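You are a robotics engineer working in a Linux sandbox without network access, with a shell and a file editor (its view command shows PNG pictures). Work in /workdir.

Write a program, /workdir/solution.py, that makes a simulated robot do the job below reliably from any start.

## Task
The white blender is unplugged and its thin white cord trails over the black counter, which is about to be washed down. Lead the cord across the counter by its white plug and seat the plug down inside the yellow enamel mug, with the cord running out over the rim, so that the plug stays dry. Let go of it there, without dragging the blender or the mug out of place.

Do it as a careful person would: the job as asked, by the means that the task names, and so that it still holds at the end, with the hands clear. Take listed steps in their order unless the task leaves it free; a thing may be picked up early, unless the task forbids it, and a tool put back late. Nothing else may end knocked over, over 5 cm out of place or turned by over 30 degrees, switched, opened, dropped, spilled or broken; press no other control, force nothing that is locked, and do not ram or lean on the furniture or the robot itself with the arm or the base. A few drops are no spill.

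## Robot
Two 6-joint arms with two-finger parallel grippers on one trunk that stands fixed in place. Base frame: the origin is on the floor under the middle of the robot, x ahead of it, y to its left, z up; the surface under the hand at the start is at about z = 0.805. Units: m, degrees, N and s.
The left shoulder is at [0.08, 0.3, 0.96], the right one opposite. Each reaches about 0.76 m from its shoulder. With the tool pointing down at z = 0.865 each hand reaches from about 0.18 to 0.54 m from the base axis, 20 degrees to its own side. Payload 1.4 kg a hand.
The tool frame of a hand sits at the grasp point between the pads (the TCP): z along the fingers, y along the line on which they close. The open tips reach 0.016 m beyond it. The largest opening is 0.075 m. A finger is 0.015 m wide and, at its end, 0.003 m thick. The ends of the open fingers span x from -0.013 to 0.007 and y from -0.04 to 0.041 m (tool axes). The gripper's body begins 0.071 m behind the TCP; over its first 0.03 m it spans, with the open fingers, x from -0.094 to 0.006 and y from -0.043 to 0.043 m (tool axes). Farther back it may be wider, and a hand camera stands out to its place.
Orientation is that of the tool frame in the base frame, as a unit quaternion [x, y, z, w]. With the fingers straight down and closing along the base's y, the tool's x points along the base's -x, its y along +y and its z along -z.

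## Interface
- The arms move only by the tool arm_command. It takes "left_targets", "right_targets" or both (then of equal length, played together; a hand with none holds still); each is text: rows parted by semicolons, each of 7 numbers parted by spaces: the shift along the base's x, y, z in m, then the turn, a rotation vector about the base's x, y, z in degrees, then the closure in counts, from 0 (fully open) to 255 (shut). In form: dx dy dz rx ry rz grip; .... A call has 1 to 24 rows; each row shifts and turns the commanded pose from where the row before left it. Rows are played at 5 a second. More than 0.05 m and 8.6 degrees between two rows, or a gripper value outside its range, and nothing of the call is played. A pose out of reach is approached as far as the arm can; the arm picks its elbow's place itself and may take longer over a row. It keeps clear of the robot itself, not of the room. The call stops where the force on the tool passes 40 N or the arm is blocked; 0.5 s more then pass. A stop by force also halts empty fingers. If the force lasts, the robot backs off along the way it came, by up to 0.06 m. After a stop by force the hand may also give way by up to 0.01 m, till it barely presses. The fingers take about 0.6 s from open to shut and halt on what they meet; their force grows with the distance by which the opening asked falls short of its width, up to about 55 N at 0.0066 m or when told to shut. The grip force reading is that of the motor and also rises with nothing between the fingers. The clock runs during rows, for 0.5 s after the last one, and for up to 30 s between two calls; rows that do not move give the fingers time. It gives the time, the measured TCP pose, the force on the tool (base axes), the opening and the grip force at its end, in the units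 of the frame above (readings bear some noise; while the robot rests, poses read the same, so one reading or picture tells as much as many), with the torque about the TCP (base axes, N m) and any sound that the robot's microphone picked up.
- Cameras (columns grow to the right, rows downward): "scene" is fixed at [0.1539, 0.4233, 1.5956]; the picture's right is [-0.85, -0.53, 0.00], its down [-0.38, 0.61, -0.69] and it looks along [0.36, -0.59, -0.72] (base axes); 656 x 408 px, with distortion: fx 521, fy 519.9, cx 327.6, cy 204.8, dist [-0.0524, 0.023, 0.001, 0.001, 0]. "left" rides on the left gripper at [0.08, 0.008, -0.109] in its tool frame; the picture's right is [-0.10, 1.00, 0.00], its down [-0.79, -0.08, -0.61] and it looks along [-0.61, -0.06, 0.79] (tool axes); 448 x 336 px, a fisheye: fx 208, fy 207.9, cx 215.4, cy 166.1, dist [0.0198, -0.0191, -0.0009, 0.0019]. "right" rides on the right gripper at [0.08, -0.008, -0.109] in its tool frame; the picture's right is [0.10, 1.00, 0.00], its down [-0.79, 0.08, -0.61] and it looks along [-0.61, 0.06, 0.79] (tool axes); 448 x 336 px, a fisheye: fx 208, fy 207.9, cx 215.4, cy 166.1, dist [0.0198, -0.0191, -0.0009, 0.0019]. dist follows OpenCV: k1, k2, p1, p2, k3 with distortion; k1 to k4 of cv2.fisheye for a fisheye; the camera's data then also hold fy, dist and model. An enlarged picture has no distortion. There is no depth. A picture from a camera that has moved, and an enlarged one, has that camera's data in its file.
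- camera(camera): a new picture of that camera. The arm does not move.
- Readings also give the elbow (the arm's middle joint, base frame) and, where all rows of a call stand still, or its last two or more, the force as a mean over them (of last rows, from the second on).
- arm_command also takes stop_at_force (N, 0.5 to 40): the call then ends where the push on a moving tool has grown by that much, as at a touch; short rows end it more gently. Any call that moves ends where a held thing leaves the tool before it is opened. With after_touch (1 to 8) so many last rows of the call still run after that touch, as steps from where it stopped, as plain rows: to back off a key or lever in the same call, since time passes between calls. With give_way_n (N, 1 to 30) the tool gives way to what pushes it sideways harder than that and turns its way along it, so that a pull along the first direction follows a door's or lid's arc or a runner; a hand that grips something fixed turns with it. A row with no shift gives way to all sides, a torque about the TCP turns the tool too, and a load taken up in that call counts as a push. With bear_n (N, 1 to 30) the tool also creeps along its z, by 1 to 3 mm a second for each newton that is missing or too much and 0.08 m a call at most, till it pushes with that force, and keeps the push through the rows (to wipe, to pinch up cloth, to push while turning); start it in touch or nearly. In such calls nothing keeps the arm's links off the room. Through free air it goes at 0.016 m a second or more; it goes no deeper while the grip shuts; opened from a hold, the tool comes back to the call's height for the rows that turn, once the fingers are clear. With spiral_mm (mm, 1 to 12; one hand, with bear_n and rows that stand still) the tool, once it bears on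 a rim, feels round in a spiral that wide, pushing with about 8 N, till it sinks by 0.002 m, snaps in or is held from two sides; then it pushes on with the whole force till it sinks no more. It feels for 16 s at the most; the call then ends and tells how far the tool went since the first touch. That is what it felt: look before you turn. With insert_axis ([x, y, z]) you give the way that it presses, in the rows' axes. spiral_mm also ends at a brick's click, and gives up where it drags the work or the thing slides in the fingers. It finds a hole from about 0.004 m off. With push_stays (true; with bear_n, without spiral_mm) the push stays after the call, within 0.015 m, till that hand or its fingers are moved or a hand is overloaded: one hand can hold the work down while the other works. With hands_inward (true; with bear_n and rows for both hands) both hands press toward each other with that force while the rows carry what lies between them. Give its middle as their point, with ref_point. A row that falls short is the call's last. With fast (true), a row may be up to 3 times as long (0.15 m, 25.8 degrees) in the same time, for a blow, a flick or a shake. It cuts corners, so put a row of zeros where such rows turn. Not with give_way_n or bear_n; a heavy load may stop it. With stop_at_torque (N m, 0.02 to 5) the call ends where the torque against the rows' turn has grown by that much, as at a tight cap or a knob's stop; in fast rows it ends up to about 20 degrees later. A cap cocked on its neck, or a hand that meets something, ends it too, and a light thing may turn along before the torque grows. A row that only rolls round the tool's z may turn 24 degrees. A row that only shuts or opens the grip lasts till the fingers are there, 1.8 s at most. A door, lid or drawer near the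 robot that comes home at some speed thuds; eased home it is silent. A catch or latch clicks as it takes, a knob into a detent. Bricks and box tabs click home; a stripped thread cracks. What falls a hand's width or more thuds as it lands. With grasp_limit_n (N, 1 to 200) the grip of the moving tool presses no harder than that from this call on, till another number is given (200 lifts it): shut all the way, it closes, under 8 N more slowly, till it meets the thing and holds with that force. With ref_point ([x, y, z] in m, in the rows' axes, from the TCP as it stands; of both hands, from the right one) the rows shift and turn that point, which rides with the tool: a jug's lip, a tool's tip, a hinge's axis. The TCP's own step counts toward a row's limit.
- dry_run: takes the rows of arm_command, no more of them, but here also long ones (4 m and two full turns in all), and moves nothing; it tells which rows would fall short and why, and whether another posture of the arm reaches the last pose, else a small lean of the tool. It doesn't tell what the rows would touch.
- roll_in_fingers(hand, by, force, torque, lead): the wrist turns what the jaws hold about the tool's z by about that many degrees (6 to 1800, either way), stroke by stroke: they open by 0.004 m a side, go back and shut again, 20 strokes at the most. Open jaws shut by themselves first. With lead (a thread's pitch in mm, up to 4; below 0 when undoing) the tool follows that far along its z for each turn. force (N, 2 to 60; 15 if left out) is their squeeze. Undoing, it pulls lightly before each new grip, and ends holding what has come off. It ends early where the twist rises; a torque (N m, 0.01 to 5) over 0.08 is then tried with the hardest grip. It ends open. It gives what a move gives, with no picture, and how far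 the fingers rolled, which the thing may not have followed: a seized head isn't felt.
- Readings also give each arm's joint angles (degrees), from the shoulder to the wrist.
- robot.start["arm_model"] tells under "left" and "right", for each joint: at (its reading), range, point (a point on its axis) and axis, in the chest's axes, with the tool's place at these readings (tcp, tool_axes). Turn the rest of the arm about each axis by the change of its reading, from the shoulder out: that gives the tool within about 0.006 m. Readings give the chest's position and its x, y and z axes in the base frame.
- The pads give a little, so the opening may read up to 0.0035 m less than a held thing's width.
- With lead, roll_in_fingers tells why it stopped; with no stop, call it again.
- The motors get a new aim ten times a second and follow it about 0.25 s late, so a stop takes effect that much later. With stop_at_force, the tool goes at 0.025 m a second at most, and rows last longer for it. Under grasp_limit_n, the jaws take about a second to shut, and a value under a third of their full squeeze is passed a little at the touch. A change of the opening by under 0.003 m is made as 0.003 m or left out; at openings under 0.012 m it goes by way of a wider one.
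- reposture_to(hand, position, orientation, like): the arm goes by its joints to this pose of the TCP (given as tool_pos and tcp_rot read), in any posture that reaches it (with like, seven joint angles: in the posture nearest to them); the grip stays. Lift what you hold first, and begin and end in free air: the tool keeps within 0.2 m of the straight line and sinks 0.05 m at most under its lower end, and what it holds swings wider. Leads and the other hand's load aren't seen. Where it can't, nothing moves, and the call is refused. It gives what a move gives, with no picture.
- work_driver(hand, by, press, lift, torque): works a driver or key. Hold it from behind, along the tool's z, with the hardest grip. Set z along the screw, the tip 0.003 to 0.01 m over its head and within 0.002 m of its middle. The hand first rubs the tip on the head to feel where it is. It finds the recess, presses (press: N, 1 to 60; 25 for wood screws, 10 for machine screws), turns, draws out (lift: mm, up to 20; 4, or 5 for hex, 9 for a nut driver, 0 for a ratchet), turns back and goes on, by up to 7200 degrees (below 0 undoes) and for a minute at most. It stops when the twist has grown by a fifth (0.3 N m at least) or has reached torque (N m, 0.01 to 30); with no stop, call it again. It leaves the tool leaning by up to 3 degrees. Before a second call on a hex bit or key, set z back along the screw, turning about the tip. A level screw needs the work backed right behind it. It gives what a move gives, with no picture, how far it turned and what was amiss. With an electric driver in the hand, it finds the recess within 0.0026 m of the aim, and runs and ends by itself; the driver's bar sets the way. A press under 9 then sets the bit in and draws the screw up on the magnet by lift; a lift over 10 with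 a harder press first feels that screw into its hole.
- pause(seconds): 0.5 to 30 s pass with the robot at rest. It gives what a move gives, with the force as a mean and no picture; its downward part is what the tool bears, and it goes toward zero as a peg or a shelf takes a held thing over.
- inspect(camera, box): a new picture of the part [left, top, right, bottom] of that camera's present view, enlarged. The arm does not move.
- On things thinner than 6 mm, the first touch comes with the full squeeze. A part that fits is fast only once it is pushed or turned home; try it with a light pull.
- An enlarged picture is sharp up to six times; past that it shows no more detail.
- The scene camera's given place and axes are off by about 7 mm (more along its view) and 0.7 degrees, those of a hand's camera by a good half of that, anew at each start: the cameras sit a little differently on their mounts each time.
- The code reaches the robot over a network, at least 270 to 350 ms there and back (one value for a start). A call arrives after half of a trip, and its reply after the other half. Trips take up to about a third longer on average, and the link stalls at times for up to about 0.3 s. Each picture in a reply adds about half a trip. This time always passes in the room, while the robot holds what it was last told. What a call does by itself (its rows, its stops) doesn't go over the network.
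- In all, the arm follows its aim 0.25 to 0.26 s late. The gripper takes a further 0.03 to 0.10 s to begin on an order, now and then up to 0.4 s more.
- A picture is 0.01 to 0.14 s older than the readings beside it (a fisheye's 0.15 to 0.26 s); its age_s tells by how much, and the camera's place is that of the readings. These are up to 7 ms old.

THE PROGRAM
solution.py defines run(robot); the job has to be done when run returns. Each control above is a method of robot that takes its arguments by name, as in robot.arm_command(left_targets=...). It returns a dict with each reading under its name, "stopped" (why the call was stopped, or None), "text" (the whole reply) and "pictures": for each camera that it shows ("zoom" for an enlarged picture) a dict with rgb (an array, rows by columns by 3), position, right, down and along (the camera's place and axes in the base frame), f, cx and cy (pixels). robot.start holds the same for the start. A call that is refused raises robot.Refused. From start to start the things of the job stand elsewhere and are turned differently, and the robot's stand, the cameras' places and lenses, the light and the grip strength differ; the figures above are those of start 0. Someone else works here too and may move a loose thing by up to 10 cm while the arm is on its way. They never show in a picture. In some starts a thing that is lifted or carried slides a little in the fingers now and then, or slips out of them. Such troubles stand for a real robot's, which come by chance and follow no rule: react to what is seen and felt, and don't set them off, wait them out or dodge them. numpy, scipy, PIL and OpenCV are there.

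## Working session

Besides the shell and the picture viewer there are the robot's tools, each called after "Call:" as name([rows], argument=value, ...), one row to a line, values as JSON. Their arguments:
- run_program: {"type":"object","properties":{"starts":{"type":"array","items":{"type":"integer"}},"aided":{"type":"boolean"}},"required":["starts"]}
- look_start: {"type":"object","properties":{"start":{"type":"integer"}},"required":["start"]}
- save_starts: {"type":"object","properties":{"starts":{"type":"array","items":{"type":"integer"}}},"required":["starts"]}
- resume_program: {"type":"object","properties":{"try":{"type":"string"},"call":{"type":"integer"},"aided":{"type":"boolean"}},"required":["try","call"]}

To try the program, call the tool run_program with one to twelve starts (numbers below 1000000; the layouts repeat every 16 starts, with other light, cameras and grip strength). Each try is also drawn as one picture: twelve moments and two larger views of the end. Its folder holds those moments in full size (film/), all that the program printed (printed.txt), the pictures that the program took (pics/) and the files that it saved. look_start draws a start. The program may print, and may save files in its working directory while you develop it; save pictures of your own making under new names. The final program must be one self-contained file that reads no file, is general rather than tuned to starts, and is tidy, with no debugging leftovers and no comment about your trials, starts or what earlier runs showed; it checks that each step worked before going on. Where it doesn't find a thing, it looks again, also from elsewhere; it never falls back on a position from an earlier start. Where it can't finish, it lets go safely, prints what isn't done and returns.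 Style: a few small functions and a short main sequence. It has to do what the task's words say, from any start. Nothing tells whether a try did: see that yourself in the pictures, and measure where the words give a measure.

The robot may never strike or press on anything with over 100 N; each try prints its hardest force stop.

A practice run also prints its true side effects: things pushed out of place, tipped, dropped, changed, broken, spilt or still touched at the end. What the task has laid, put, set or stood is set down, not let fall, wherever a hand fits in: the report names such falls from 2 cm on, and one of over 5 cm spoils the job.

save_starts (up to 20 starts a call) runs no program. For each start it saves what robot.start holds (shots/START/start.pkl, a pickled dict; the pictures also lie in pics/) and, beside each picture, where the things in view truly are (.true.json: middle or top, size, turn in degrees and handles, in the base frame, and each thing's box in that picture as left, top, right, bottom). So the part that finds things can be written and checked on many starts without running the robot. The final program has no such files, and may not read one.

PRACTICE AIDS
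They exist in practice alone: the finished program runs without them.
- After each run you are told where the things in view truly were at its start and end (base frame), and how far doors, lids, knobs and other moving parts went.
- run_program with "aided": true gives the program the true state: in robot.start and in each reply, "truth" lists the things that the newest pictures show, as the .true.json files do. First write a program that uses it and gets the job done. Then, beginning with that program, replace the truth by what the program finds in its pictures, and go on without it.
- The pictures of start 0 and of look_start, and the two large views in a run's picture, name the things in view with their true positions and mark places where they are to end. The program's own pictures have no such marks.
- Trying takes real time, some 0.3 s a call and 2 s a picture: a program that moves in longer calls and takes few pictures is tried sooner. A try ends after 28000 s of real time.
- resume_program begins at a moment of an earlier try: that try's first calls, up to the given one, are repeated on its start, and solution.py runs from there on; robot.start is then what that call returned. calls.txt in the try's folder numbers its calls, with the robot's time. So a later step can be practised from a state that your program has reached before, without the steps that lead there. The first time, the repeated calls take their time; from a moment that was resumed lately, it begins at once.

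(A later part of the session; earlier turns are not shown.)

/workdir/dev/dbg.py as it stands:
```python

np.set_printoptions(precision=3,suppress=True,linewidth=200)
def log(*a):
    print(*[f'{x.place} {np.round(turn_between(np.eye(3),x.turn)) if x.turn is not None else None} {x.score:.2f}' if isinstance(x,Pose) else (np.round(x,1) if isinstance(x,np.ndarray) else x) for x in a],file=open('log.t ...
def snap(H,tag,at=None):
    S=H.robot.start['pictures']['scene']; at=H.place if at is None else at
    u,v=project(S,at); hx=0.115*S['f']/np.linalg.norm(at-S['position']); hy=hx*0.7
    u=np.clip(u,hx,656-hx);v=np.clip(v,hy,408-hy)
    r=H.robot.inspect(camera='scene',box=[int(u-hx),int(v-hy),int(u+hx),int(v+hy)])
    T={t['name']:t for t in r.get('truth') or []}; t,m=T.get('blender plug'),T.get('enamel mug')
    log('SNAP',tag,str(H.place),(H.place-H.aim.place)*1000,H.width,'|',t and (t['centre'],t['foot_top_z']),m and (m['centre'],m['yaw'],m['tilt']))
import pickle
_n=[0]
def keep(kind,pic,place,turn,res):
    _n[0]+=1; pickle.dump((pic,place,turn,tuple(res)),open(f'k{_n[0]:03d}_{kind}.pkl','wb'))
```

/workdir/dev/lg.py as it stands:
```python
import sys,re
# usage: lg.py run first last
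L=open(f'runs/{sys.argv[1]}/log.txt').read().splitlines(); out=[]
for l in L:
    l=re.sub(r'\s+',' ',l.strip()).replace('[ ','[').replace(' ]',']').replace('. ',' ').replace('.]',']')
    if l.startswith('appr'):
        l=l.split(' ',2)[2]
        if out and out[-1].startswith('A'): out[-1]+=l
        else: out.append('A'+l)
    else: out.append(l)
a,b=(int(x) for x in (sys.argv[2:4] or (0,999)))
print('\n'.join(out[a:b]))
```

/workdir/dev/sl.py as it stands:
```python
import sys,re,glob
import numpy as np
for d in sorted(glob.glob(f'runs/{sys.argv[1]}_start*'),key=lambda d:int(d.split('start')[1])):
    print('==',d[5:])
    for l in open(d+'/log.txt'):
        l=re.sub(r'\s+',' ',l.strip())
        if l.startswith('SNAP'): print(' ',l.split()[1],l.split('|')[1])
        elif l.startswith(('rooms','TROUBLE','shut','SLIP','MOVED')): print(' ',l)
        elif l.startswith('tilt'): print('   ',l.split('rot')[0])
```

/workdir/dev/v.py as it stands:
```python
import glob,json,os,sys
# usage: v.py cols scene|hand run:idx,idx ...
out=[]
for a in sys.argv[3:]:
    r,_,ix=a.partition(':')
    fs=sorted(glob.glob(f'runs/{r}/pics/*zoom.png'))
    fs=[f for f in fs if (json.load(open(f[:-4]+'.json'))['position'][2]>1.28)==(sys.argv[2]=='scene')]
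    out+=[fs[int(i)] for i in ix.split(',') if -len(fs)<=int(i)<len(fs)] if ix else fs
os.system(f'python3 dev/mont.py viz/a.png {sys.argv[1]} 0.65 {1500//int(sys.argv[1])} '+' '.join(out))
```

Call:
run_program(starts=[8,0,2,4,5,13,14], aided=true)

```text
start 8: the program ran to its end; ended at 155 s after 102 calls; force stops 0; side effects: none; picture: runs/027_start8/film.png
truly, at the start (base frame, m): blender plug middle [0.55, -0.102, 0.822], turned -78.0 degrees; enamel mug middle [0.613, -0.001, 0.845], turned -134.0 degrees; slice of bread middle [0.449, -0.52, 0.825]; corner cupboard door bolt middle [0.372, 0.26, 0.657], slid to 0.0 (shut 0.0, open 0.03); slice of bread middle [0.449, -0.52, 0.812]; corner cupboard latch middle [0.37, 0.183, 0.604], turned to -0.0 degrees (shut 0.0, open 90.0); coffee maker switch middle [0.7, 0.264, 0.821], turned to -12.0 degrees (shut -12.0, open 12.0); aluminium beaker middle [0.52, -0.635, 0.86], turned -90.0 degrees; sandwich press switch middle [0.629, -0.58, 0.833], turned to -7.0 degrees (shut -7.0, open 7.0); coffee carafe middle [0.762, 0.261, 0.904], turned -144.0 degrees; sandwich press plate middle [0.743, -0.47, 0.898], turned to -0.0 degrees (shut 0.0, open 100.0); blender dial middle [0.703, 0.051, 0.872], turned to 0.0 degrees (shut 0.0, open 100.0); sandwich press middle [0.766, -0.47, 0.839], turned -90.0 degrees; aluminium beaker middle [0.51, -0.72, 0.86], turned -90.0 degrees; coffee maker middle [0.81, 0.279, 0.955], turned -82.0 degrees; blender cord middle [0.71, -0.004, 0.831]
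truly, at the end (base frame, m): blender plug middle [0.54, -0.058, 0.83], turned 151.0 degrees; enamel mug middle [0.614, 0.001, 0.845], turned -136.0 degrees; blender dial middle [0.703, 0.051, 0.872], turned to 0.0 degrees (shut 0.0, open 100.0); blender cord middle [0.702, 0.023, 0.835]; blender rotor middle [0.8, 0.065, 0.987], turned to 0.0 degrees (shut 0.0, open 360.0); blender jug middle [0.797, 0.095, 1.079], turned 96.0 degrees; blender middle [0.8, 0.065, 0.893], turned -82.0 degrees; blender lid middle [0.8, 0.064, 1.203], turned -81.0 degrees; coffee maker switch middle [0.7, 0.264, 0.821], turned to -12.0 degrees (shut -12.0, open 12.0); lid middle [0.795, 0.497, 1.155], turned -84.0 degrees
truly, parts that move: corner cupboard door bolt slides from 0 (shut) to 30 (open) mm: 0 at the start, 0 to 0 on the way, 0 at the end; corner cupboard latch turns from 0 (shut) to 90 (open) degrees: -0 at the start, -0 to -0 on the way, -0 at the end; coffee maker switch turns from -12 (shut) to 12 (open) degrees: -12 at the start, -12 to -12 on the way, -12 at the end; sandwich press switch turns from -7 (shut) to 7 (open) degrees: -7 at the start, -7 to -7 on the way, -7 at the end; sandwich press plate turns from 0 (shut) to 100 (open) degrees: -0 at the start, -0 to -0 on the way, -0 at the end; blender dial turns from 0 (shut) to 100 (open) degrees: 0 at the start, 0 to 0 on the way, 0 at the end; blender rotor turns from 0 (shut) to 360 (open) degrees: 0 at the start, 0 to 0 on the way, 0 at the end; coffee maker lid turns from 0 (shut) to 93 (open) degrees: -0 at the start, -0 to -0 on the way, -0 at the end
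SLIP 1.0 [ 0.576 -0.023  0.962]
Trying again: the held thing left the tool
Trying again: the plug is not where it was
Trying again: the plug is not where it was
Trying again: the plug is not where it was
Trying again: the plug is not where it was
Trying again: the plug is not where it was
Trying again: the plug is not where it was
Not done: the plug is not seated in the mug.

start 0: the program ran to its end; ended at 135 s after 89 calls; force stops 0; side effects: none; picture: runs/027_start0/film.png
truly, at the start (base frame, m): blender plug middle [0.55, -0.153, 0.822], turned 95.0 degrees; enamel mug middle [0.559, 0.07, 0.845], turned 51.0 degrees; corner cupboard door bolt middle [0.372, 0.21, 0.657], slid to 0.0 (shut 0.0, open 0.03); slice of bread middle [0.449, -0.57, 0.825]; slice of bread middle [0.449, -0.57, 0.812]; coffee maker switch middle [0.7, 0.214, 0.821], turned to -12.0 degrees (shut -12.0, open 12.0); corner cupboard latch middle [0.37, 0.133, 0.604], turned to -0.0 degrees (shut 0.0, open 90.0); coffee carafe middle [0.762, 0.211, 0.904], turned -144.0 degrees; aluminium beaker middle [0.52, -0.685, 0.86], turned -90.0 degrees; sandwich press switch middle [0.629, -0.63, 0.833], turned to -7.0 degrees (shut -7.0, open 7.0); blender cord middle [0.79, -0.208, 0.815]; sandwich press plate middle [0.743, -0.52, 0.898], turned to -0.0 degrees (shut 0.0, open 100.0); big water bottle middle [0.795, 0.447, 0.982], turned -84.0 degrees; sandwich press middle [0.766, -0.52, 0.839], turned -90.0 degrees; blender dial middle [0.703, 0.001, 0.872], turned to 0.0 degrees (shut 0.0, open 100.0); coffee maker middle [0.81, 0.229, 0.955], turned -82.0 degrees
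truly, at the end (base frame, m): blender plug middle [0.556, 0.075, 0.851], turned -167.0 degrees; enamel mug middle [0.569, 0.075, 0.845], turned 47.0 degrees; slice of bread middle [0.449, -0.57, 0.825]; slice of bread middle [0.449, -0.57, 0.812]; aluminium beaker middle [0.52, -0.685, 0.86], turned -90.0 degrees; sandwich press switch middle [0.629, -0.63, 0.833], turned to -7.0 degrees (shut -7.0, open 7.0); lid middle [0.795, 0.447, 1.155], turned -84.0 degrees
truly, parts that move: corner cupboard door bolt slides from 0 (shut) to 30 (open) mm: 0 at the start, 0 to 0 on the way, 0 at the end; coffee maker switch turns from -12 (shut) to 12 (open) degrees: -12 at the start, -12 to -12 on the way, -12 at the end; corner cupboard latch turns from 0 (shut) to 90 (open) degrees: -0 at the start, -0 to -0 on the way, -0 at the end; sandwich press switch turns from -7 (shut) to 7 (open) degrees: -7 at the start, -7 to -7 on the way, -7 at the end; sandwich press plate turns from 0 (shut) to 100 (open) degrees: -0 at the start, -0 to -0 on the way, -0 at the end; blender dial turns from 0 (shut) to 100 (open) degrees: 0 at the start, 0 to 0 on the way, 0 at the end; blender rotor turns from 0 (shut) to 360 (open) degrees: 0 at the start, 0 to 0 on the way, 0 at the end; coffee maker lid turns from 0 (shut) to 93 (open) degrees: -0 at the start, -0 to -0 on the way, -0 at the end
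SLIP 1.0 [0.507 0.026 0.961]
Trying again: the held thing left the tool
The plug is in the mug.

start 2: the program ran to its end; ended at 139 s after 92 calls; force stops 0; side effects: none; picture: runs/027_start2/film.png
truly, at the start (base frame, m): blender plug middle [0.6, -0.153, 0.822], turned 95.0 degrees; enamel mug middle [0.484, 0.075, 0.845], turned 158.0 degrees; corner cupboard door bolt middle [0.422, 0.21, 0.657], slid to 0.0 (shut 0.0, open 0.03); slice of bread middle [0.499, -0.57, 0.825]; slice of bread middle [0.499, -0.57, 0.812]; corner cupboard latch middle [0.42, 0.133, 0.604], turned to -0.0 degrees (shut 0.0, open 90.0); coffee maker switch middle [0.75, 0.214, 0.821], turned to -12.0 degrees (shut -12.0, open 12.0); aluminium beaker middle [0.57, -0.685, 0.86], turned -90.0 degrees; coffee carafe middle [0.812, 0.211, 0.904], turned -144.0 degrees; sandwich press switch middle [0.679, -0.63, 0.833], turned to -7.0 degrees (shut -7.0, open 7.0)
truly, at the end (base frame, m): blender plug middle [0.491, 0.08, 0.848], turned -146.0 degrees; enamel mug middle [0.484, 0.078, 0.845], turned 150.0 degrees; slice of bread middle [0.499, -0.57, 0.825]; slice of bread middle [0.499, -0.57, 0.812]; aluminium beaker middle [0.57, -0.685, 0.86], turned -90.0 degrees
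truly, parts that move: corner cupboard door bolt slides from 0 (shut) to 30 (open) mm: 0 at the start, 0 to 0 on the way, 0 at the end; corner cupboard latch turns from 0 (shut) to 90 (open) degrees: -0 at the start, -0 to -0 on the way, -0 at the end; coffee maker switch turns from -12 (shut) to 12 (open) degrees: -12 at the start, -12 to -12 on the way, -12 at the end; sandwich press switch turns from -7 (shut) to 7 (open) degrees: -7 at the start, -7 to -7 on the way, -7 at the end; blender dial turns from 0 (shut) to 100 (open) degrees: 0 at the start, 0 to 0 on the way, 0 at the end; blender rotor turns from 0 (shut) to 360 (open) degrees: 0 at the start, 0 to 0 on the way, 0 at the end; sandwich press plate turns from 0 (shut) to 100 (open) degrees: -0 at the start, -0 to -0 on the way, -0 at the end; corner cupboard right door turns from 0 (shut) to 115 (open) degrees: 0 at the start, 0 to 0 on the way, 0 at the end
SLIP 1.0 [0.466 0.047 0.961]
Trying again: the held thing left the tool
The plug is in the mug.

start 4: the program ran to its end; ended at 138 s after 90 calls; force stops 0; side effects: none; picture: runs/027_start4/film.png
truly, at the start (base frame, m): blender plug middle [0.55, -0.103, 0.822], turned 95.0 degrees; enamel mug middle [0.464, 0.153, 0.845], turned -41.0 degrees; slice of bread middle [0.449, -0.52, 0.825]; corner cupboard door bolt middle [0.372, 0.26, 0.657], slid to 0.0 (shut 0.0, open 0.03); slice of bread middle [0.449, -0.52, 0.812]; corner cupboard latch middle [0.37, 0.183, 0.604], turned to -0.0 degrees (shut 0.0, open 90.0); coffee maker switch middle [0.7, 0.264, 0.821], turned to -12.0 degrees (shut -12.0, open 12.0); aluminium beaker middle [0.52, -0.635, 0.86], turned -90.0 degrees; sandwich press switch middle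 [0.629, -0.58, 0.833], turned to -7.0 degrees (shut -7.0, open 7.0); coffee carafe middle [0.762, 0.261, 0.904], turned -144.0 degrees; sandwich press plate middle [0.743, -0.47, 0.898], turned to -0.0 degrees (shut 0.0, open 100.0); blender dial middle [0.703, 0.051, 0.872], turned to 0.0 degrees (shut 0.0, open 100.0); sandwich press middle [0.766, -0.47, 0.839], turned -90.0 degrees; blender cord middle [0.79, -0.158, 0.815]; aluminium beaker middle [0.51, -0.72, 0.86], turned -90.0 degrees; coffee maker middle [0.81, 0.279, 0.955], turned -82.0 degrees
truly, at the end (base frame, m): blender plug middle [0.456, 0.181, 0.848], turned -155.0 degrees; enamel mug middle [0.471, 0.155, 0.845], turned -57.0 degrees; slice of bread middle [0.449, -0.52, 0.825]; slice of bread middle [0.449, -0.52, 0.812]; aluminium beaker middle [0.52, -0.635, 0.86], turned -90.0 degrees; aluminium beaker middle [0.51, -0.72, 0.86], turned -90.0 degrees; sandwich press switch middle [0.629, -0.58, 0.833], turned to -7.0 degrees (shut -7.0, open 7.0); sandwich press plate middle [0.743, -0.47, 0.898], turned to -0.0 degrees (shut 0.0, open 100.0)
truly, parts that move: corner cupboard door bolt slides from 0 (shut) to 30 (open) mm: 0 at the start, 0 to 0 on the way, 0 at the end; corner cupboard latch turns from 0 (shut) to 90 (open) degrees: -0 at the start, -0 to -0 on the way, -0 at the end; coffee maker switch turns from -12 (shut) to 12 (open) degrees: -12 at the start, -12 to -12 on the way, -12 at the end; sandwich press switch turns from -7 (shut) to 7 (open) degrees: -7 at the start, -7 to -7 on the way, -7 at the end; sandwich press plate turns from 0 (shut) to 100 (open) degrees: -0 at the start, -0 to -0 on the way, -0 at the end; blender dial turns from 0 (shut) to 100 (open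) degrees: 0 at the start, 0 to 0 on the way, 0 at the end; blender rotor turns from 0 (shut) to 360 (open) degrees: 0 at the start, 0 to 0 on the way, 0 at the end; coffee maker lid turns from 0 (shut) to 93 (open) degrees: -0 at the start, -0 to -0 on the way, -0 at the end
SLIP 1.0 [0.416 0.116 0.966]
Trying again: the held thing left the tool
The plug is in the mug.

start 5: the program ran to its end; ended at 138 s after 90 calls; force stops 0; side effects: none; picture: runs/027_start5/film.png
truly, at the start (base frame, m): blender plug middle [0.6, -0.103, 0.822], turned 95.0 degrees; enamel mug middle [0.507, 0.136, 0.845], turned 72.0 degrees; corner cupboard door bolt middle [0.422, 0.26, 0.657], slid to 0.0 (shut 0.0, open 0.03); slice of bread middle [0.499, -0.52, 0.825]; slice of bread middle [0.499, -0.52, 0.812]; corner cupboard latch middle [0.42, 0.183, 0.604], turned to -0.0 degrees (shut 0.0, open 90.0); coffee maker switch middle [0.75, 0.264, 0.821], turned to -12.0 degrees (shut -12.0, open 12.0); aluminium beaker middle [0.57, -0.635, 0.86], turned -90.0 degrees; sandwich press switch middle [0.679, -0.58, 0.833], turned to -7.0 degrees (shut -7.0, open 7.0); coffee carafe middle [0.812, 0.261, 0.904], turned -144.0 degrees; sandwich press plate middle [0.793, -0.47, 0.898], turned to -0.0 degrees (shut 0.0, open 100.0); blender dial middle [0.753, 0.051, 0.872], turned to 0.0 degrees (shut 0.0, open 100.0); aluminium beaker middle [0.56, -0.72, 0.86], turned -90.0 degrees; sandwich press middle [0.816, -0.47, 0.839], turned -90.0 degrees
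truly, at the end (base frame, m): blender plug middle [0.497, 0.133, 0.85], turned -149.0 degrees; enamel mug middle [0.511, 0.136, 0.845], turned 65.0 degrees; slice of bread middle [0.499, -0.52, 0.825]; slice of bread middle [0.499, -0.52, 0.812]; aluminium beaker middle [0.57, -0.635, 0.86], turned -90.0 degrees; aluminium beaker middle [0.56, -0.72, 0.86], turned -90.0 degrees; sandwich press switch middle [0.679, -0.58, 0.833], turned to -7.0 degrees (shut -7.0, open 7.0)
truly, parts that move: corner cupboard door bolt slides from 0 (shut) to 30 (open) mm: 0 at the start, 0 to 0 on the way, 0 at the end; corner cupboard latch turns from 0 (shut) to 90 (open) degrees: -0 at the start, -0 to -0 on the way, -0 at the end; coffee maker switch turns from -12 (shut) to 12 (open) degrees: -12 at the start, -12 to -12 on the way, -12 at the end; sandwich press switch turns from -7 (shut) to 7 (open) degrees: -7 at the start, -7 to -7 on the way, -7 at the end; sandwich press plate turns from 0 (shut) to 100 (open) degrees: -0 at the start, -0 to -0 on the way, -0 at the end; blender dial turns from 0 (shut) to 100 (open) degrees: 0 at the start, 0 to 0 on the way, 0 at the end; blender rotor turns from 0 (shut) to 360 (open) degrees: 0 at the start, 0 to 0 on the way, 0 at the end; corner cupboard right door turns from 0 (shut) to 115 (open) degrees: 0 at the start, 0 to 0 on the way, 0 at the end
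SLIP 1.0 [0.468 0.089 0.962]
Trying again: the held thing left the tool
The plug is in the mug.

start 13: the program ran to its end; ended at 138 s after 87 calls; force stops 0; side effects: none; picture: runs/027_start13/film.png
truly, at the start (base frame, m): blender plug middle [0.65, -0.153, 0.822], turned 81.0 degrees; enamel mug middle [0.682, -0.041, 0.845], turned -26.0 degrees; corner cupboard door bolt middle [0.472, 0.21, 0.657], slid to 0.0 (shut 0.0, open 0.03); slice of bread middle [0.549, -0.57, 0.825]; slice of bread middle [0.549, -0.57, 0.812]; corner cupboard latch middle [0.47, 0.133, 0.604], turned to -0.0 degrees (shut 0.0, open 90.0); coffee maker switch middle [0.8, 0.214, 0.821], turned to -12.0 degrees (shut -12.0, open 12.0); aluminium beaker middle [0.62, -0.685, 0.86], turned -90.0 degrees
truly, at the end (base frame, m): blender plug middle [0.659, -0.021, 0.84], turned -163.0 degrees; enamel mug middle [0.681, -0.041, 0.845], turned -28.0 degrees; slice of bread middle [0.549, -0.57, 0.825]; slice of bread middle [0.549, -0.57, 0.812]; aluminium beaker middle [0.62, -0.685, 0.86], turned -90.0 degrees
truly, parts that move: corner cupboard door bolt slides from 0 (shut) to 30 (open) mm: 0 at the start, 0 to 0 on the way, 0 at the end; corner cupboard latch turns from 0 (shut) to 90 (open) degrees: -0 at the start, -0 to -0 on the way, -0 at the end; coffee maker switch turns from -12 (shut) to 12 (open) degrees: -12 at the start, -12 to -12 on the way, -12 at the end; blender dial turns from 0 (shut) to 100 (open) degrees: 0 at the start, 0 to 0 on the way, 0 at the end; blender rotor turns from 0 (shut) to 360 (open) degrees: 0 at the start, 0 to 0 on the way, 0 at the end; sandwich press plate turns from 0 (shut) to 100 (open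) degrees: -0 at the start, -0 to -0 on the way, -0 at the end; coffee maker lid turns from 0 (shut) to 93 (open) degrees: -0 at the start, -0 to -0 on the way, -0 at the end
SLIP 1.0 [ 0.618 -0.046  0.96 ]
Trying again: the held thing left the tool
The plug is in the mug.

start 14: the program ran to its end; ended at 140 s after 88 calls; force stops 0; side effects: none; picture: runs/027_start14/film.png
truly, at the start (base frame, m): blender plug middle [0.6, -0.103, 0.822], turned 95.0 degrees; enamel mug middle [0.527, 0.13, 0.845], turned 8.0 degrees; corner cupboard door bolt middle [0.422, 0.26, 0.657], slid to 0.0 (shut 0.0, open 0.03); slice of bread middle [0.499, -0.52, 0.825]; slice of bread middle [0.499, -0.52, 0.812]; corner cupboard latch middle [0.42, 0.183, 0.604], turned to -0.0 degrees (shut 0.0, open 90.0); coffee maker switch middle [0.75, 0.264, 0.821], turned to -12.0 degrees (shut -12.0, open 12.0); aluminium beaker middle [0.57, -0.635, 0.86], turned -90.0 degrees; sandwich press switch middle [0.679, -0.58, 0.833], turned to -7.0 degrees (shut -7.0, open 7.0); coffee carafe middle [0.812, 0.261, 0.904], turned -144.0 degrees; sandwich press plate middle [0.793, -0.47, 0.898], turned to -0.0 degrees (shut 0.0, open 100.0); blender dial middle [0.753, 0.051, 0.872], turned to 0.0 degrees (shut 0.0, open 100.0)
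truly, at the end (base frame, m): blender plug middle [0.511, 0.145, 0.853], turned -149.0 degrees; enamel mug middle [0.529, 0.133, 0.845], turned -1.0 degrees; slice of bread middle [0.499, -0.52, 0.825]; slice of bread middle [0.499, -0.52, 0.812]; aluminium beaker middle [0.57, -0.635, 0.86], turned -90.0 degrees; aluminium beaker middle [0.56, -0.72, 0.86], turned -90.0 degrees
truly, parts that move: corner cupboard door bolt slides from 0 (shut) to 30 (open) mm: 0 at the start, 0 to 0 on the way, 0 at the end; corner cupboard latch turns from 0 (shut) to 90 (open) degrees: -0 at the start, -0 to -0 on the way, -0 at the end; coffee maker switch turns from -12 (shut) to 12 (open) degrees: -12 at the start, -12 to -12 on the way, -12 at the end; sandwich press switch turns from -7 (shut) to 7 (open) degrees: -7 at the start, -7 to -7 on the way, -7 at the end; sandwich press plate turns from 0 (shut) to 100 (open) degrees: -0 at the start, -0 to -0 on the way, -0 at the end; blender dial turns from 0 (shut) to 100 (open) degrees: 0 at the start, 0 to 0 on the way, 0 at the end; blender rotor turns from 0 (shut) to 360 (open) degrees: 0 at the start, 0 to 0 on the way, 0 at the end; coffee maker lid turns from 0 (shut) to 93 (open) degrees: -0 at the start, -0 to -0 on the way, -0 at the end
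SLIP 1.0 [0.481 0.085 0.961]
Trying again: the held thing left the tool
The plug is in the mug.
```

```bash
cd /workdir && python3 dev/sl.py 027 | grep -v "  down\|  open\|  push\|  end\|TROUBLE\|SLIP" | cut -c1-110 | awk '/==/{n=0} /trouble/{n++} (n&&n<2)||/==/'; python3 dev/lg.py 027_start8 | sed -n '/SLIP/,$p' | grep -v '^A\|^SNAP' | cut -c1-100 | head -14;  python3 dev/t7.py show 4 '027_start8/k00[89]*' '027_start8/k01[0-1]*'; cp viz/a.png viz/b.png; python3 dev/v.py 3 scene 027_start8:0,1,2; python3 - <<'EOF'
import cv2,numpy as np
a,b=cv2.imread('/workdir/viz/a.png'),cv2.imread('/workdir/viz/b.png'); w=max(a.shape[1],b.shape[1])
cv2.imwrite('/workdir/viz/a.png',np.vstack([cv2.copyMakeBorder(i,0,0,0,w-i.shape[1],0) for i in (a,b)]))
EOF
```

```text
== 027_start0
  trouble  ([0.477, 0.026, 0.822], [0.805, 0.839]) ([0.56, 0.07, 0.845], 51.0, 0)
  rooms [(0.075, 0, 30, -9), (0.046, 0, 30, -10), (0.046, 22, 10, -9), (0.046, -22, 48, -9)]
    tilt 8 miss [ 5.1 4.7 21.2] 
    tilt 8 miss [ 1.2 -4.1 5.3] 
  shut 0.0277
== 027_start2
  trouble  ([0.461, 0.006, 0.822], [0.805, 0.839]) ([0.484, 0.075, 0.845], 158.0, 0)
  rooms [(0.075, 0, 22, -23), (0.046, 0, 22, -12), (0.046, 22, 10, 4), (0.046, -22, 38, -28)]
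    tilt 6 miss [ 3.7 1. 21.3] 
    tilt 6 miss [ 2.6 -1.9 1.6] 
    tilt 6 miss [-1.3 2.2 -5.6] 
  shut 0.0234
== 027_start4
  trouble  ([0.388, 0.132, 0.822], [0.805, 0.839]) ([0.464, 0.153, 0.845], -41.0, 0)
  rooms [(0.075, 0, 36, -6), (0.046, 0, 36, -9), (0.046, 22, 8, -15)]
    tilt 30 miss [-8.8 1.9 18.7] 
    tilt 30 miss [-1.1 -0.9 2.2] 
  shut 0.0234
== 027_start5
  trouble  ([0.442, 0.065, 0.822], [0.805, 0.839]) ([0.507, 0.136, 0.845], 72.0, 0)
  rooms [(0.075, 0, 30, -11), (0.046, 0, 30, -11), (0.046, 22, 14, -6), (0.046, -22, 46, -11)]
    tilt 8 miss [ 4.7 2.3 20.6] 
    tilt 8 miss [ 3.7 -2.1 1.3] 
    tilt 8 miss [-1.3 2.5 -4.3] 
  shut 0.0238
== 027_start8
  trouble  ([0.54, -0.058, 0.83], [0.802, 0.858]) ([0.614, 0.001, 0.845], -136.0, 0)
  rooms [(0.075, 0, 36, 28), (0.046, 0, 36, 30), (0.046, 22, 22, 21), (0.046, -22, 48, 31)]
== 027_start13
  trouble  ([0.578, -0.05, 0.822], [0.805, 0.839]) ([0.683, -0.041, 0.845], -26.0, 0)
  rooms [(0.075, 0, 38, 12), (0.046, 0, 38, 12), (0.046, 22, 24, 7), (0.046, -22, 50, 0)]
    tilt 36 miss [ 0.4 -3.2 18.7] 
    tilt 36 miss [-1.4 0.6 0.8] 
  shut 0.0235
== 027_start14
  trouble  ([0.465, 0.078, 0.822], [0.805, 0.839]) ([0.528, 0.13, 0.845], 8.0, 0)
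  rooms [(0.075, 0, 40, -23), (0.046, 0, 40, -17), (0.046, 22, 18, -5)]
    tilt 12 miss [ 2.3 0.8 19.4] 
    tilt 12 miss [2. 3.6 1.1] 
  shut 0.0263
SLIP 1.0
TROUBLE the held thing left the tool
mug [0.621 0.001 0.878] [2 1 -0] 0.88
plug [0.528 -0.072 0.825] [52 -11 6] 0.73
rooms [(0.075, 0, 36, 28), (0.046, 0, 36, 30), (0.046, 22, 22, 21), (0.046, -22, 48, 31)]
plug [0.562 -0.069 0.828] [54 -15 7] 0.35
TROUBLE the plug is not where it was
mug [0.62 0.001 0.877] [2 1 0] 0.88
plug [0.528 -0.072 0.824] [52 -12 6] 0.73
rooms [(0.075, 0, 36, 27), (0.046, 0, 36, 30), (0.046, 22, 20, 19), (0.046, -22, 48, 30)]
plug [0.55 -0.067 0.833] [59 -8 3] 0.35
TROUBLE the plug is not where it was
mug [0.62 0.001 0.877] [2 1 0] 0.88
plug [0.528 -0.072 0.825] [51 -12 5] 0.72
```

View /workdir/viz/a.png

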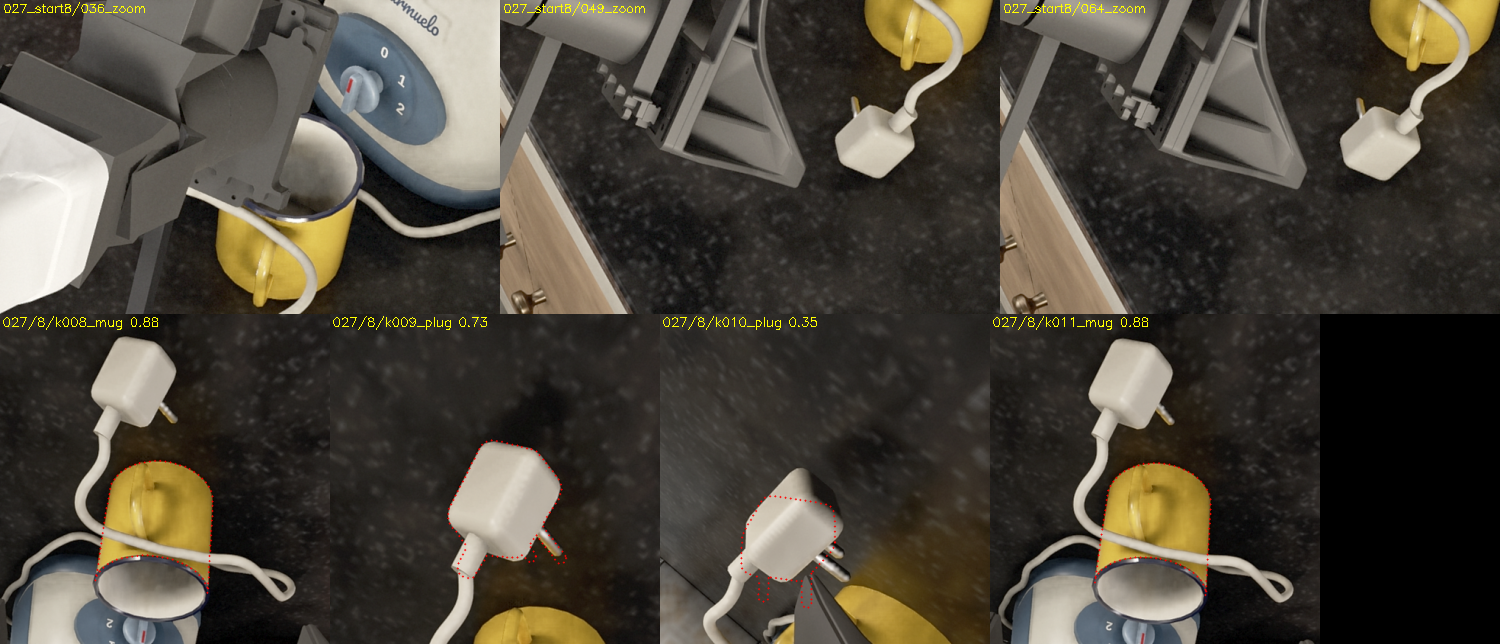

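```bash
cd /workdir && cat dev/mk.sh && wc -l dev/s1.py dev/s2.py dev/s3.py dev/dbg.py && cat dev/s1.py
```

```text
cat dev/s1.py dev/dbg.py dev/s2.py dev/s3.py $1 > solution.py; python3 -c "import solution"
  310 dev/s1.py
  110 dev/s2.py
  341 dev/s3.py
   15 dev/dbg.py
  776 total
"""Lead the blender's cord by its plug to the yellow mug, and seat the plug inside."""
from collections import namedtuple
from contextlib import suppress

import cv2
import numpy as np
from scipy.ndimage import map_coordinates
from scipy.optimize import least_squares
from scipy.spatial.transform import Rotation

COUNTER = 0.805
CARRY = 0.97                            # height at which the hand and the plug pass over the mug
UP = np.array([0.0, 0.0, 1.0])
CIRCLE = np.array([[np.cos(a), np.sin(a)] for a in np.radians(np.arange(0, 360, 15))])
CORNERS = np.array([[a, b, c] for a in (-1, 1) for b in (-1, 1) for c in (-1, 1)], float)

# The plug's origin is the middle of its block; x points to the cord, y along the pins.
PLUG_HALF = np.array([0.018, 0.012, 0.0166])
PIN_OFFSET = 0.0097
PLUG_PARTS = [(CORNERS * (PLUG_HALF - 0.0057), 0.0057),           # each part: points, and a radius round them
              (np.array([[0, 0, PIN_OFFSET], [0, 0.0292, PIN_OFFSET]]), 0.002),
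              (np.array([[0, 0, -PIN_OFFSET], [0, 0.0292, -PIN_OFFSET]]), 0.002),
              (np.array([[0.018, 0, 0], [0.031, 0, 0]]), 0.0043)]

OPEN = 0.075
FINGER_CORNER = np.array([0.007, 0, 0.016])                       # end of the fingers' straight edge, in tool axes

# The mug's origin is the middle of its rim.
MUG_RADIUS, MUG_HEIGHT, MUG_RIM = 0.039, 0.081, 0.0025

Pose = namedtuple("Pose", "place turn score", defaults=[1.0])

# Ways to take the plug, the plainest first: the opening, and the hand's lean to the side and along the cord.
Grasp = namedtuple("Grasp", "opening roll tilt", defaults=[0])
GRASPS = [Grasp(OPEN, 0), Grasp(0.046, 0), Grasp(0.046, 22), Grasp(0.046, -22)]


class Trouble(Exception):
    """A step did not work."""


class OutOfReach(Trouble):
    """A step did not work with this hand, but may with the other."""


# ---------------------------------------------------------------- geometry

def unit(v):
    return np.asarray(v, float) / np.linalg.norm(v)


def rotation(degrees):
    return Rotation.from_rotvec(np.radians(degrees)).as_matrix()


def turn_between(a, b):
    return np.degrees(Rotation.from_matrix(b @ a.T).as_rotvec())


def heading_of(v):
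    return np.degrees(np.arctan2(v[1], v[0]))


def tilt_of(turn):
    return np.degrees(np.arccos(np.clip(-turn[2, 2], -1, 1)))


def toward(heading):
    return rotation([0, 0, heading])[:, 0]


def at_height(place, z):
    return np.r_[place[:2], z]


def leaning(heading, tilt):
    """Tool axes with the fingers down, then swung by tilt toward heading; the camera trails."""
    return rotation([0, 0, heading]) @ rotation([0, -tilt, 0]) @ np.diag([-1.0, 1, -1])


def finger_points(opening):
    """Points along the outer edges of both wedge-shaped fingers, in tool axes."""
    back = np.linspace(0, 0.07, 48)
    y = opening / 2 + np.interp(back, [0, 0.027, 0.068], [0.003, 0.008, 0.024])
    return np.concatenate([np.c_[x, side * y, 0.016 - back]
                           for x in (np.full_like(back, 0.007), -0.007 - 0.87 * back) for side in (-1, 1)])


def hand_points(opening):
    """Points on the fingers, the gripper's body and the camera, in tool axes."""
    body = [-0.044, 0, -0.086] + CORNERS * [0.05, 0.043, 0.015]
    camera = [0.08, 0, -0.109] + CORNERS * [0.02, 0.025, 0.02]
    return np.r_[finger_points(opening), body, camera]


def plug_points(plug):
    ends = [[0, 0.031, PIN_OFFSET], [0, 0.031, -PIN_OFFSET], [0.036, 0, 0]]
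    return plug.place + np.r_[CORNERS * (PLUG_HALF - 0.002), ends] @ plug.turn.T


def mug_ring(mug, depth, radius=MUG_RADIUS):
    return mug.place + np.c_[radius * CIRCLE, np.full(len(CIRCLE), -depth)] @ mug.turn.T


# ---------------------------------------------------------------- pictures

def project(pic, places):
    """Pixels of places, in a fisheye's picture or an enlarged one."""
    d = (places - pic["position"]) @ np.array([pic["right"], pic["down"], pic["along"]]).T
    xy = d[..., :2] / d[..., 2:]
    if pic.get("model") == "fisheye":
        r = np.linalg.norm(d[..., :2], axis=-1, keepdims=True) + 1e-12
        angle = np.arctan2(r, d[..., 2:])
        xy = d[..., :2] / r * angle * np.polyval([*pic["dist"][::-1], 1], angle ** 2)
    return xy * [pic["f"], pic.get("fy", pic["f"])] + [pic["cx"], pic["cy"]]


def rays(pic, pixels):
    """Unit view rays of pixels, in the base frame."""
    xy = (np.reshape(pixels, (-1, 2)) - [pic["cx"], pic["cy"]]) / [pic["f"], pic.get("fy", pic["f"])]
    r = np.linalg.norm(xy, axis=1) + 1e-12
    angle = np.arctan(r)
    if pic.get("model") == "fisheye":
        table = np.linspace(0, 1.4, 400)
        angle = np.interp(r, table * np.polyval([*pic["dist"][::-1], 1], table ** 2), table)
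    d = np.c_[xy * (np.sin(angle) / r)[:, None], np.cos(angle)]
    return d @ np.array([pic["right"], pic["down"], pic["along"]])


def pixels_per_metre(pic, place):
    return pic["f"] / np.linalg.norm(place - pic["position"])


def disc(radius):
    size = 2 * max(1, int(round(radius))) + 1
    return cv2.getStructuringElement(cv2.MORPH_ELLIPSE, (size, size))


def smooth(pic):
    return cv2.GaussianBlur(pic["rgb"].astype(np.float32), (0, 0), 0.8)


def brightness(pic):
    return np.sqrt(smooth(pic).mean(2) / 255)


def white_mask(pic):
    rgb, bright = smooth(pic), brightness(pic)
    grey = rgb.min(2) > 0.62 * rgb.max(2)
    dark, light = np.percentile(bright, 30), np.percentile(bright * grey, 99)
    return np.uint8(grey & (bright > dark + 0.4 * (light - dark)))


def yellow_mask(pic):
    r, g, b = smooth(pic).transpose(2, 0, 1)
    return np.uint8((b < 0.55 * g) & (g > 0.62 * r) & (g < 1.1 * r) & (g - b > 18))


def area_of(pic, places):
    """Mask of the convex area that these places cover."""
    mask = np.zeros(pic["rgb"].shape[:2], np.uint8)
    return cv2.fillConvexPoly(mask, cv2.convexHull(np.int32(np.round(project(pic, places)))), 1)


def spots(pic, mask, height, smallest, largest):
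    """Places over the counter where the mask has a blob of such a radius; the most clear-cut first."""
    v, u = np.indices(mask.shape).reshape(2, -1)
    sight = rays(pic, np.c_[u, v])
    distance = (height - pic["position"][2]) / np.minimum(sight[:, 2], -0.05)
    places = pic["position"] + distance[:, None] * sight
    depth = cv2.distanceTransform(mask, cv2.DIST_L2, 5)
    radius = depth.ravel() * distance / pic["f"]
    usable = (0.33 < places[:, 0]) & (places[:, 0] < 0.85) & (abs(places[:, 1]) < 0.48)
    peaks = (depth == cv2.dilate(depth, disc(4))).ravel() & (smallest < radius) & (radius < largest)
    thick = (radius > 0.4 * smallest).reshape(mask.shape)
    found = []
    for k in sorted(np.flatnonzero(peaks & usable), key=lambda k: -radius[k]):
        ring = np.clip(np.int32([u[k], v[k]] + 2.6 * depth[v[k], u[k]] * CIRCLE), 0, [u[-1], v[-1]])
        crowded = thick[ring[:, 1], ring[:, 0]]
        is_strip = any((crowded & np.roll(crowded, half)).any() for half in (11, 12))
        if not is_strip and all(np.linalg.norm(places[k] - place) > largest for _, place in found):
            found.append((crowded.sum(), places[k]))
    return [place for _, place in sorted(found, key=lambda f: f[0])[:3]]


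# ---------------------------------------------------------------- fitting shapes to edges

def plug_outline(pic, plug):
    """Closed lines round the plug's parts, as the camera sees them."""
    along = unit(plug.place - pic["position"])
    across = unit(np.cross(along, pic["right"]))
    ring = CIRCLE @ [across, np.cross(along, across)]
    parts = [((plug.place + points @ plug.turn.T)[:, None] + r * ring).reshape(-1, 3) for points, r in PLUG_PARTS]
    return [part[cv2.convexHull(np.float32(project(pic, part)), returnPoints=False)[:, 0]] for part in parts]


def mug_outline(pic, mug):
    """The closed line round that side of the mug's yellow wall which faces the camera."""
    x, y, _ = (pic["position"] - mug.place) @ mug.turn
    angles = np.arctan2(y, x) + np.linspace(-1, 1, 21) * np.arccos(min(0.9, MUG_RADIUS / np.hypot(x, y)))
    arc = MUG_RADIUS * np.c_[np.cos(angles), np.sin(angles), np.zeros(21)]
    return [mug.place + np.r_[arc - MUG_RIM * UP, arc[::-1] - MUG_HEIGHT * UP] @ mug.turn.T]


def probes(pic, lines, spacing):
    """Points, so many pixels apart, on the joint outline of closed lines, and its outward normals in the picture."""
    shapes = [np.float32(project(pic, line)) for line in lines]
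    points, normals = [], []
    for line, shape in zip(lines, shapes):
        sides = np.roll(shape, -1, 0) - shape
        run = np.r_[0, np.cumsum(np.linalg.norm(sides, axis=1))]
        side, share = np.divmod(np.interp(np.arange(0, run[-1], spacing), run, np.arange(len(run))), 1)
        side = np.int32(side) % len(line)
        along = line[side] + share[:, None] * (np.roll(line, -1, 0) - line)[side]
        bare = [all(other is shape or cv2.pointPolygonTest(other, tuple(p), False) < 0 for other in shapes)
                for p in project(pic, along)]
        points.append(along[bare])
        normals.append((np.sign(cv2.contourArea(shape, True)) * sides[side, ::-1] * [1, -1])[bare])
    normals = np.concatenate(normals)
    return np.concatenate(points), normals / (np.linalg.norm(normals, axis=1)[:, None] + 1e-9)


class Edges:
    """How sharply a picture's shade falls off, at any pixel and in any direction; 1 is a clear edge."""

    def __init__(self, shade, blur):
        self.slopes = np.gradient(cv2.GaussianBlur(shade, (0, 0), max(1.0, blur)))[::-1]
        self.clear = 0.25 * np.percentile(np.hypot(*self.slopes), 99.5) + 1e-9

    def __call__(self, pixels, normals):
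        at = np.moveaxis(pixels, -1, 0)[::-1]
        fall = -sum(normals[..., k] * map_coordinates(self.slopes[k], at, order=1) for k in (0, 1)) / self.clear
        return np.maximum(fall, -0.5 * fall)


def shifted(pic, edges, outline, guess, reach):
    """The guess, moved across the view by up to reach metres to where most of its outline lies on edges."""
    scale = pixels_per_metre(pic, guess.place)
    points, normals = probes(pic, outline(pic, guess), 0.003 * scale)
    steps = np.arange(-reach, reach + 1e-6, 0.0015) * scale
    shifts = np.stack(np.meshgrid(steps, steps), -1).reshape(-1, 1, 2)
    scores = np.minimum(edges(project(pic, points) + shifts, normals), 1).mean(1)
    ray = rays(pic, project(pic, guess.place) + shifts[scores.argmax()])[0]
    return Pose(pic["position"] + ray * np.linalg.norm(guess.place - pic["position"]), guess.turn, scores.max())


def refined(pic, edges, outline, guess, slack):
    """The pose whose outline runs along the nearest edges; its score is the share of the outline that does.

    slack: how far it may stray from the guess, along x, y, z in mm and about them in degrees."""
    mm = max(2.0, pixels_per_metre(pic, guess.place) / 1000)
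    pose, x = guess, np.zeros(6)
    for reach in (4, 3, 2, 1.5, 1, 1):
        points, normals = probes(pic, outline(pic, pose), 1.2 * mm)
        own, steps = (points - pose.place) @ pose.turn, np.linspace(-1, 1, 41) * reach * mm
        pixels = project(pic, points)
        strength = edges(pixels[:, None] + steps[:, None] * normals[:, None], normals[:, None])
        offsets = steps[(strength * np.linspace(1, 0.5, 21)[abs(np.arange(-20, 21))]).argmax(1)]
        weights = np.minimum(strength.max(1), 1) ** 2

        def pose_of(x):
            return Pose(guess.place + x[:3] / 1000, rotation(x[3:]) @ guess.turn)

        def cost(x):
            place, turn, _ = pose_of(x)
            misses = (((project(pic, place + own @ turn.T) - pixels) * normals).sum(1) - offsets) / (0.3 * reach * mm)
            return np.r_[weights * np.sign(misses) * np.sqrt(np.log1p(misses ** 2)), 1.5 * x / slack]

        x = least_squares(cost, x, ftol=1e-3, max_nfev=12).x
        pose = pose_of(x)
    in_view = ((pixels > 0) & (pixels < pic["rgb"].shape[1::-1])).all(1)
    hits = (strength.max(1) > 0.6) & (abs(offsets) < 0.7 * mm)
    return pose._replace(score=hits.sum() / max(in_view.sum(), 0.2 * len(points)))


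def fit(pic, shade, outline, place, turns, reach, farther, slack):
    """The best pose of a shape within reach of a place, tried with these turns and at these multiples of its distance."""
    scale = pixels_per_metre(pic, place)
    coarse, fine = Edges(shade, 0.001 * scale), Edges(shade, 0.0003 * scale)
    guesses = [shifted(pic, coarse, outline, Pose(pic["position"] + k * (place - pic["position"]), turn), reach)
               for turn in turns for k in farther]
    guesses.sort(key=lambda guess: -guess.score)
    return max((refined(pic, fine, outline, guess, np.array(slack)) for guess in guesses[:2 + len(guesses) // 30]),
               key=lambda pose: pose.score)


def fit_plug(pic, place, turns, reach):
    whiteness = np.sqrt(smooth(pic).min(2))
    return fit(pic, whiteness, plug_outline, place, turns, reach, (0.87, 1, 1.15), (50, 50, 50, 8, 8, 15))


def fit_mug(pic, place, turn=None):
    """The mug's pose near this place; a given turn is kept to."""
    r, g, b = smooth(pic).transpose(2, 0, 1)
    yellowness = np.sqrt(np.maximum(np.minimum(r, g) - 1.3 * b, 0) + 4)
    if turn is None:
        return fit(pic, yellowness, mug_outline, place, [np.eye(3)], 0.04, 1.05 ** np.arange(-7, 9), (50, 50, 50, 5, 5, 1))
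    return fit(pic, yellowness, mug_outline, place, [turn], 0.02, 1.04 ** np.arange(-3, 4), (30, 30, 30, 1.5, 1.5, 1))


def fingertips(pic):
    """Pixels of the dark fingertips before a light wall, from left to right."""
    dark = cv2.threshold(np.uint8(255 * brightness(pic)), 0, 1, cv2.THRESH_BINARY_INV + cv2.THRESH_OTSU)[1]
    count, labels, stats, _ = cv2.connectedComponentsWithStats(cv2.morphologyEx(dark, cv2.MORPH_OPEN, disc(2)))
    tips = []
    for k, (_, top, _, height, area) in enumerate(stats):
        if k and top + height == len(dark) and area > 0.01 * dark.size:
            v, u = np.nonzero(labels[:top + 4] == k)
            tips.append([u.mean(), v.mean() - 1.5])
    return sorted(tips)
```

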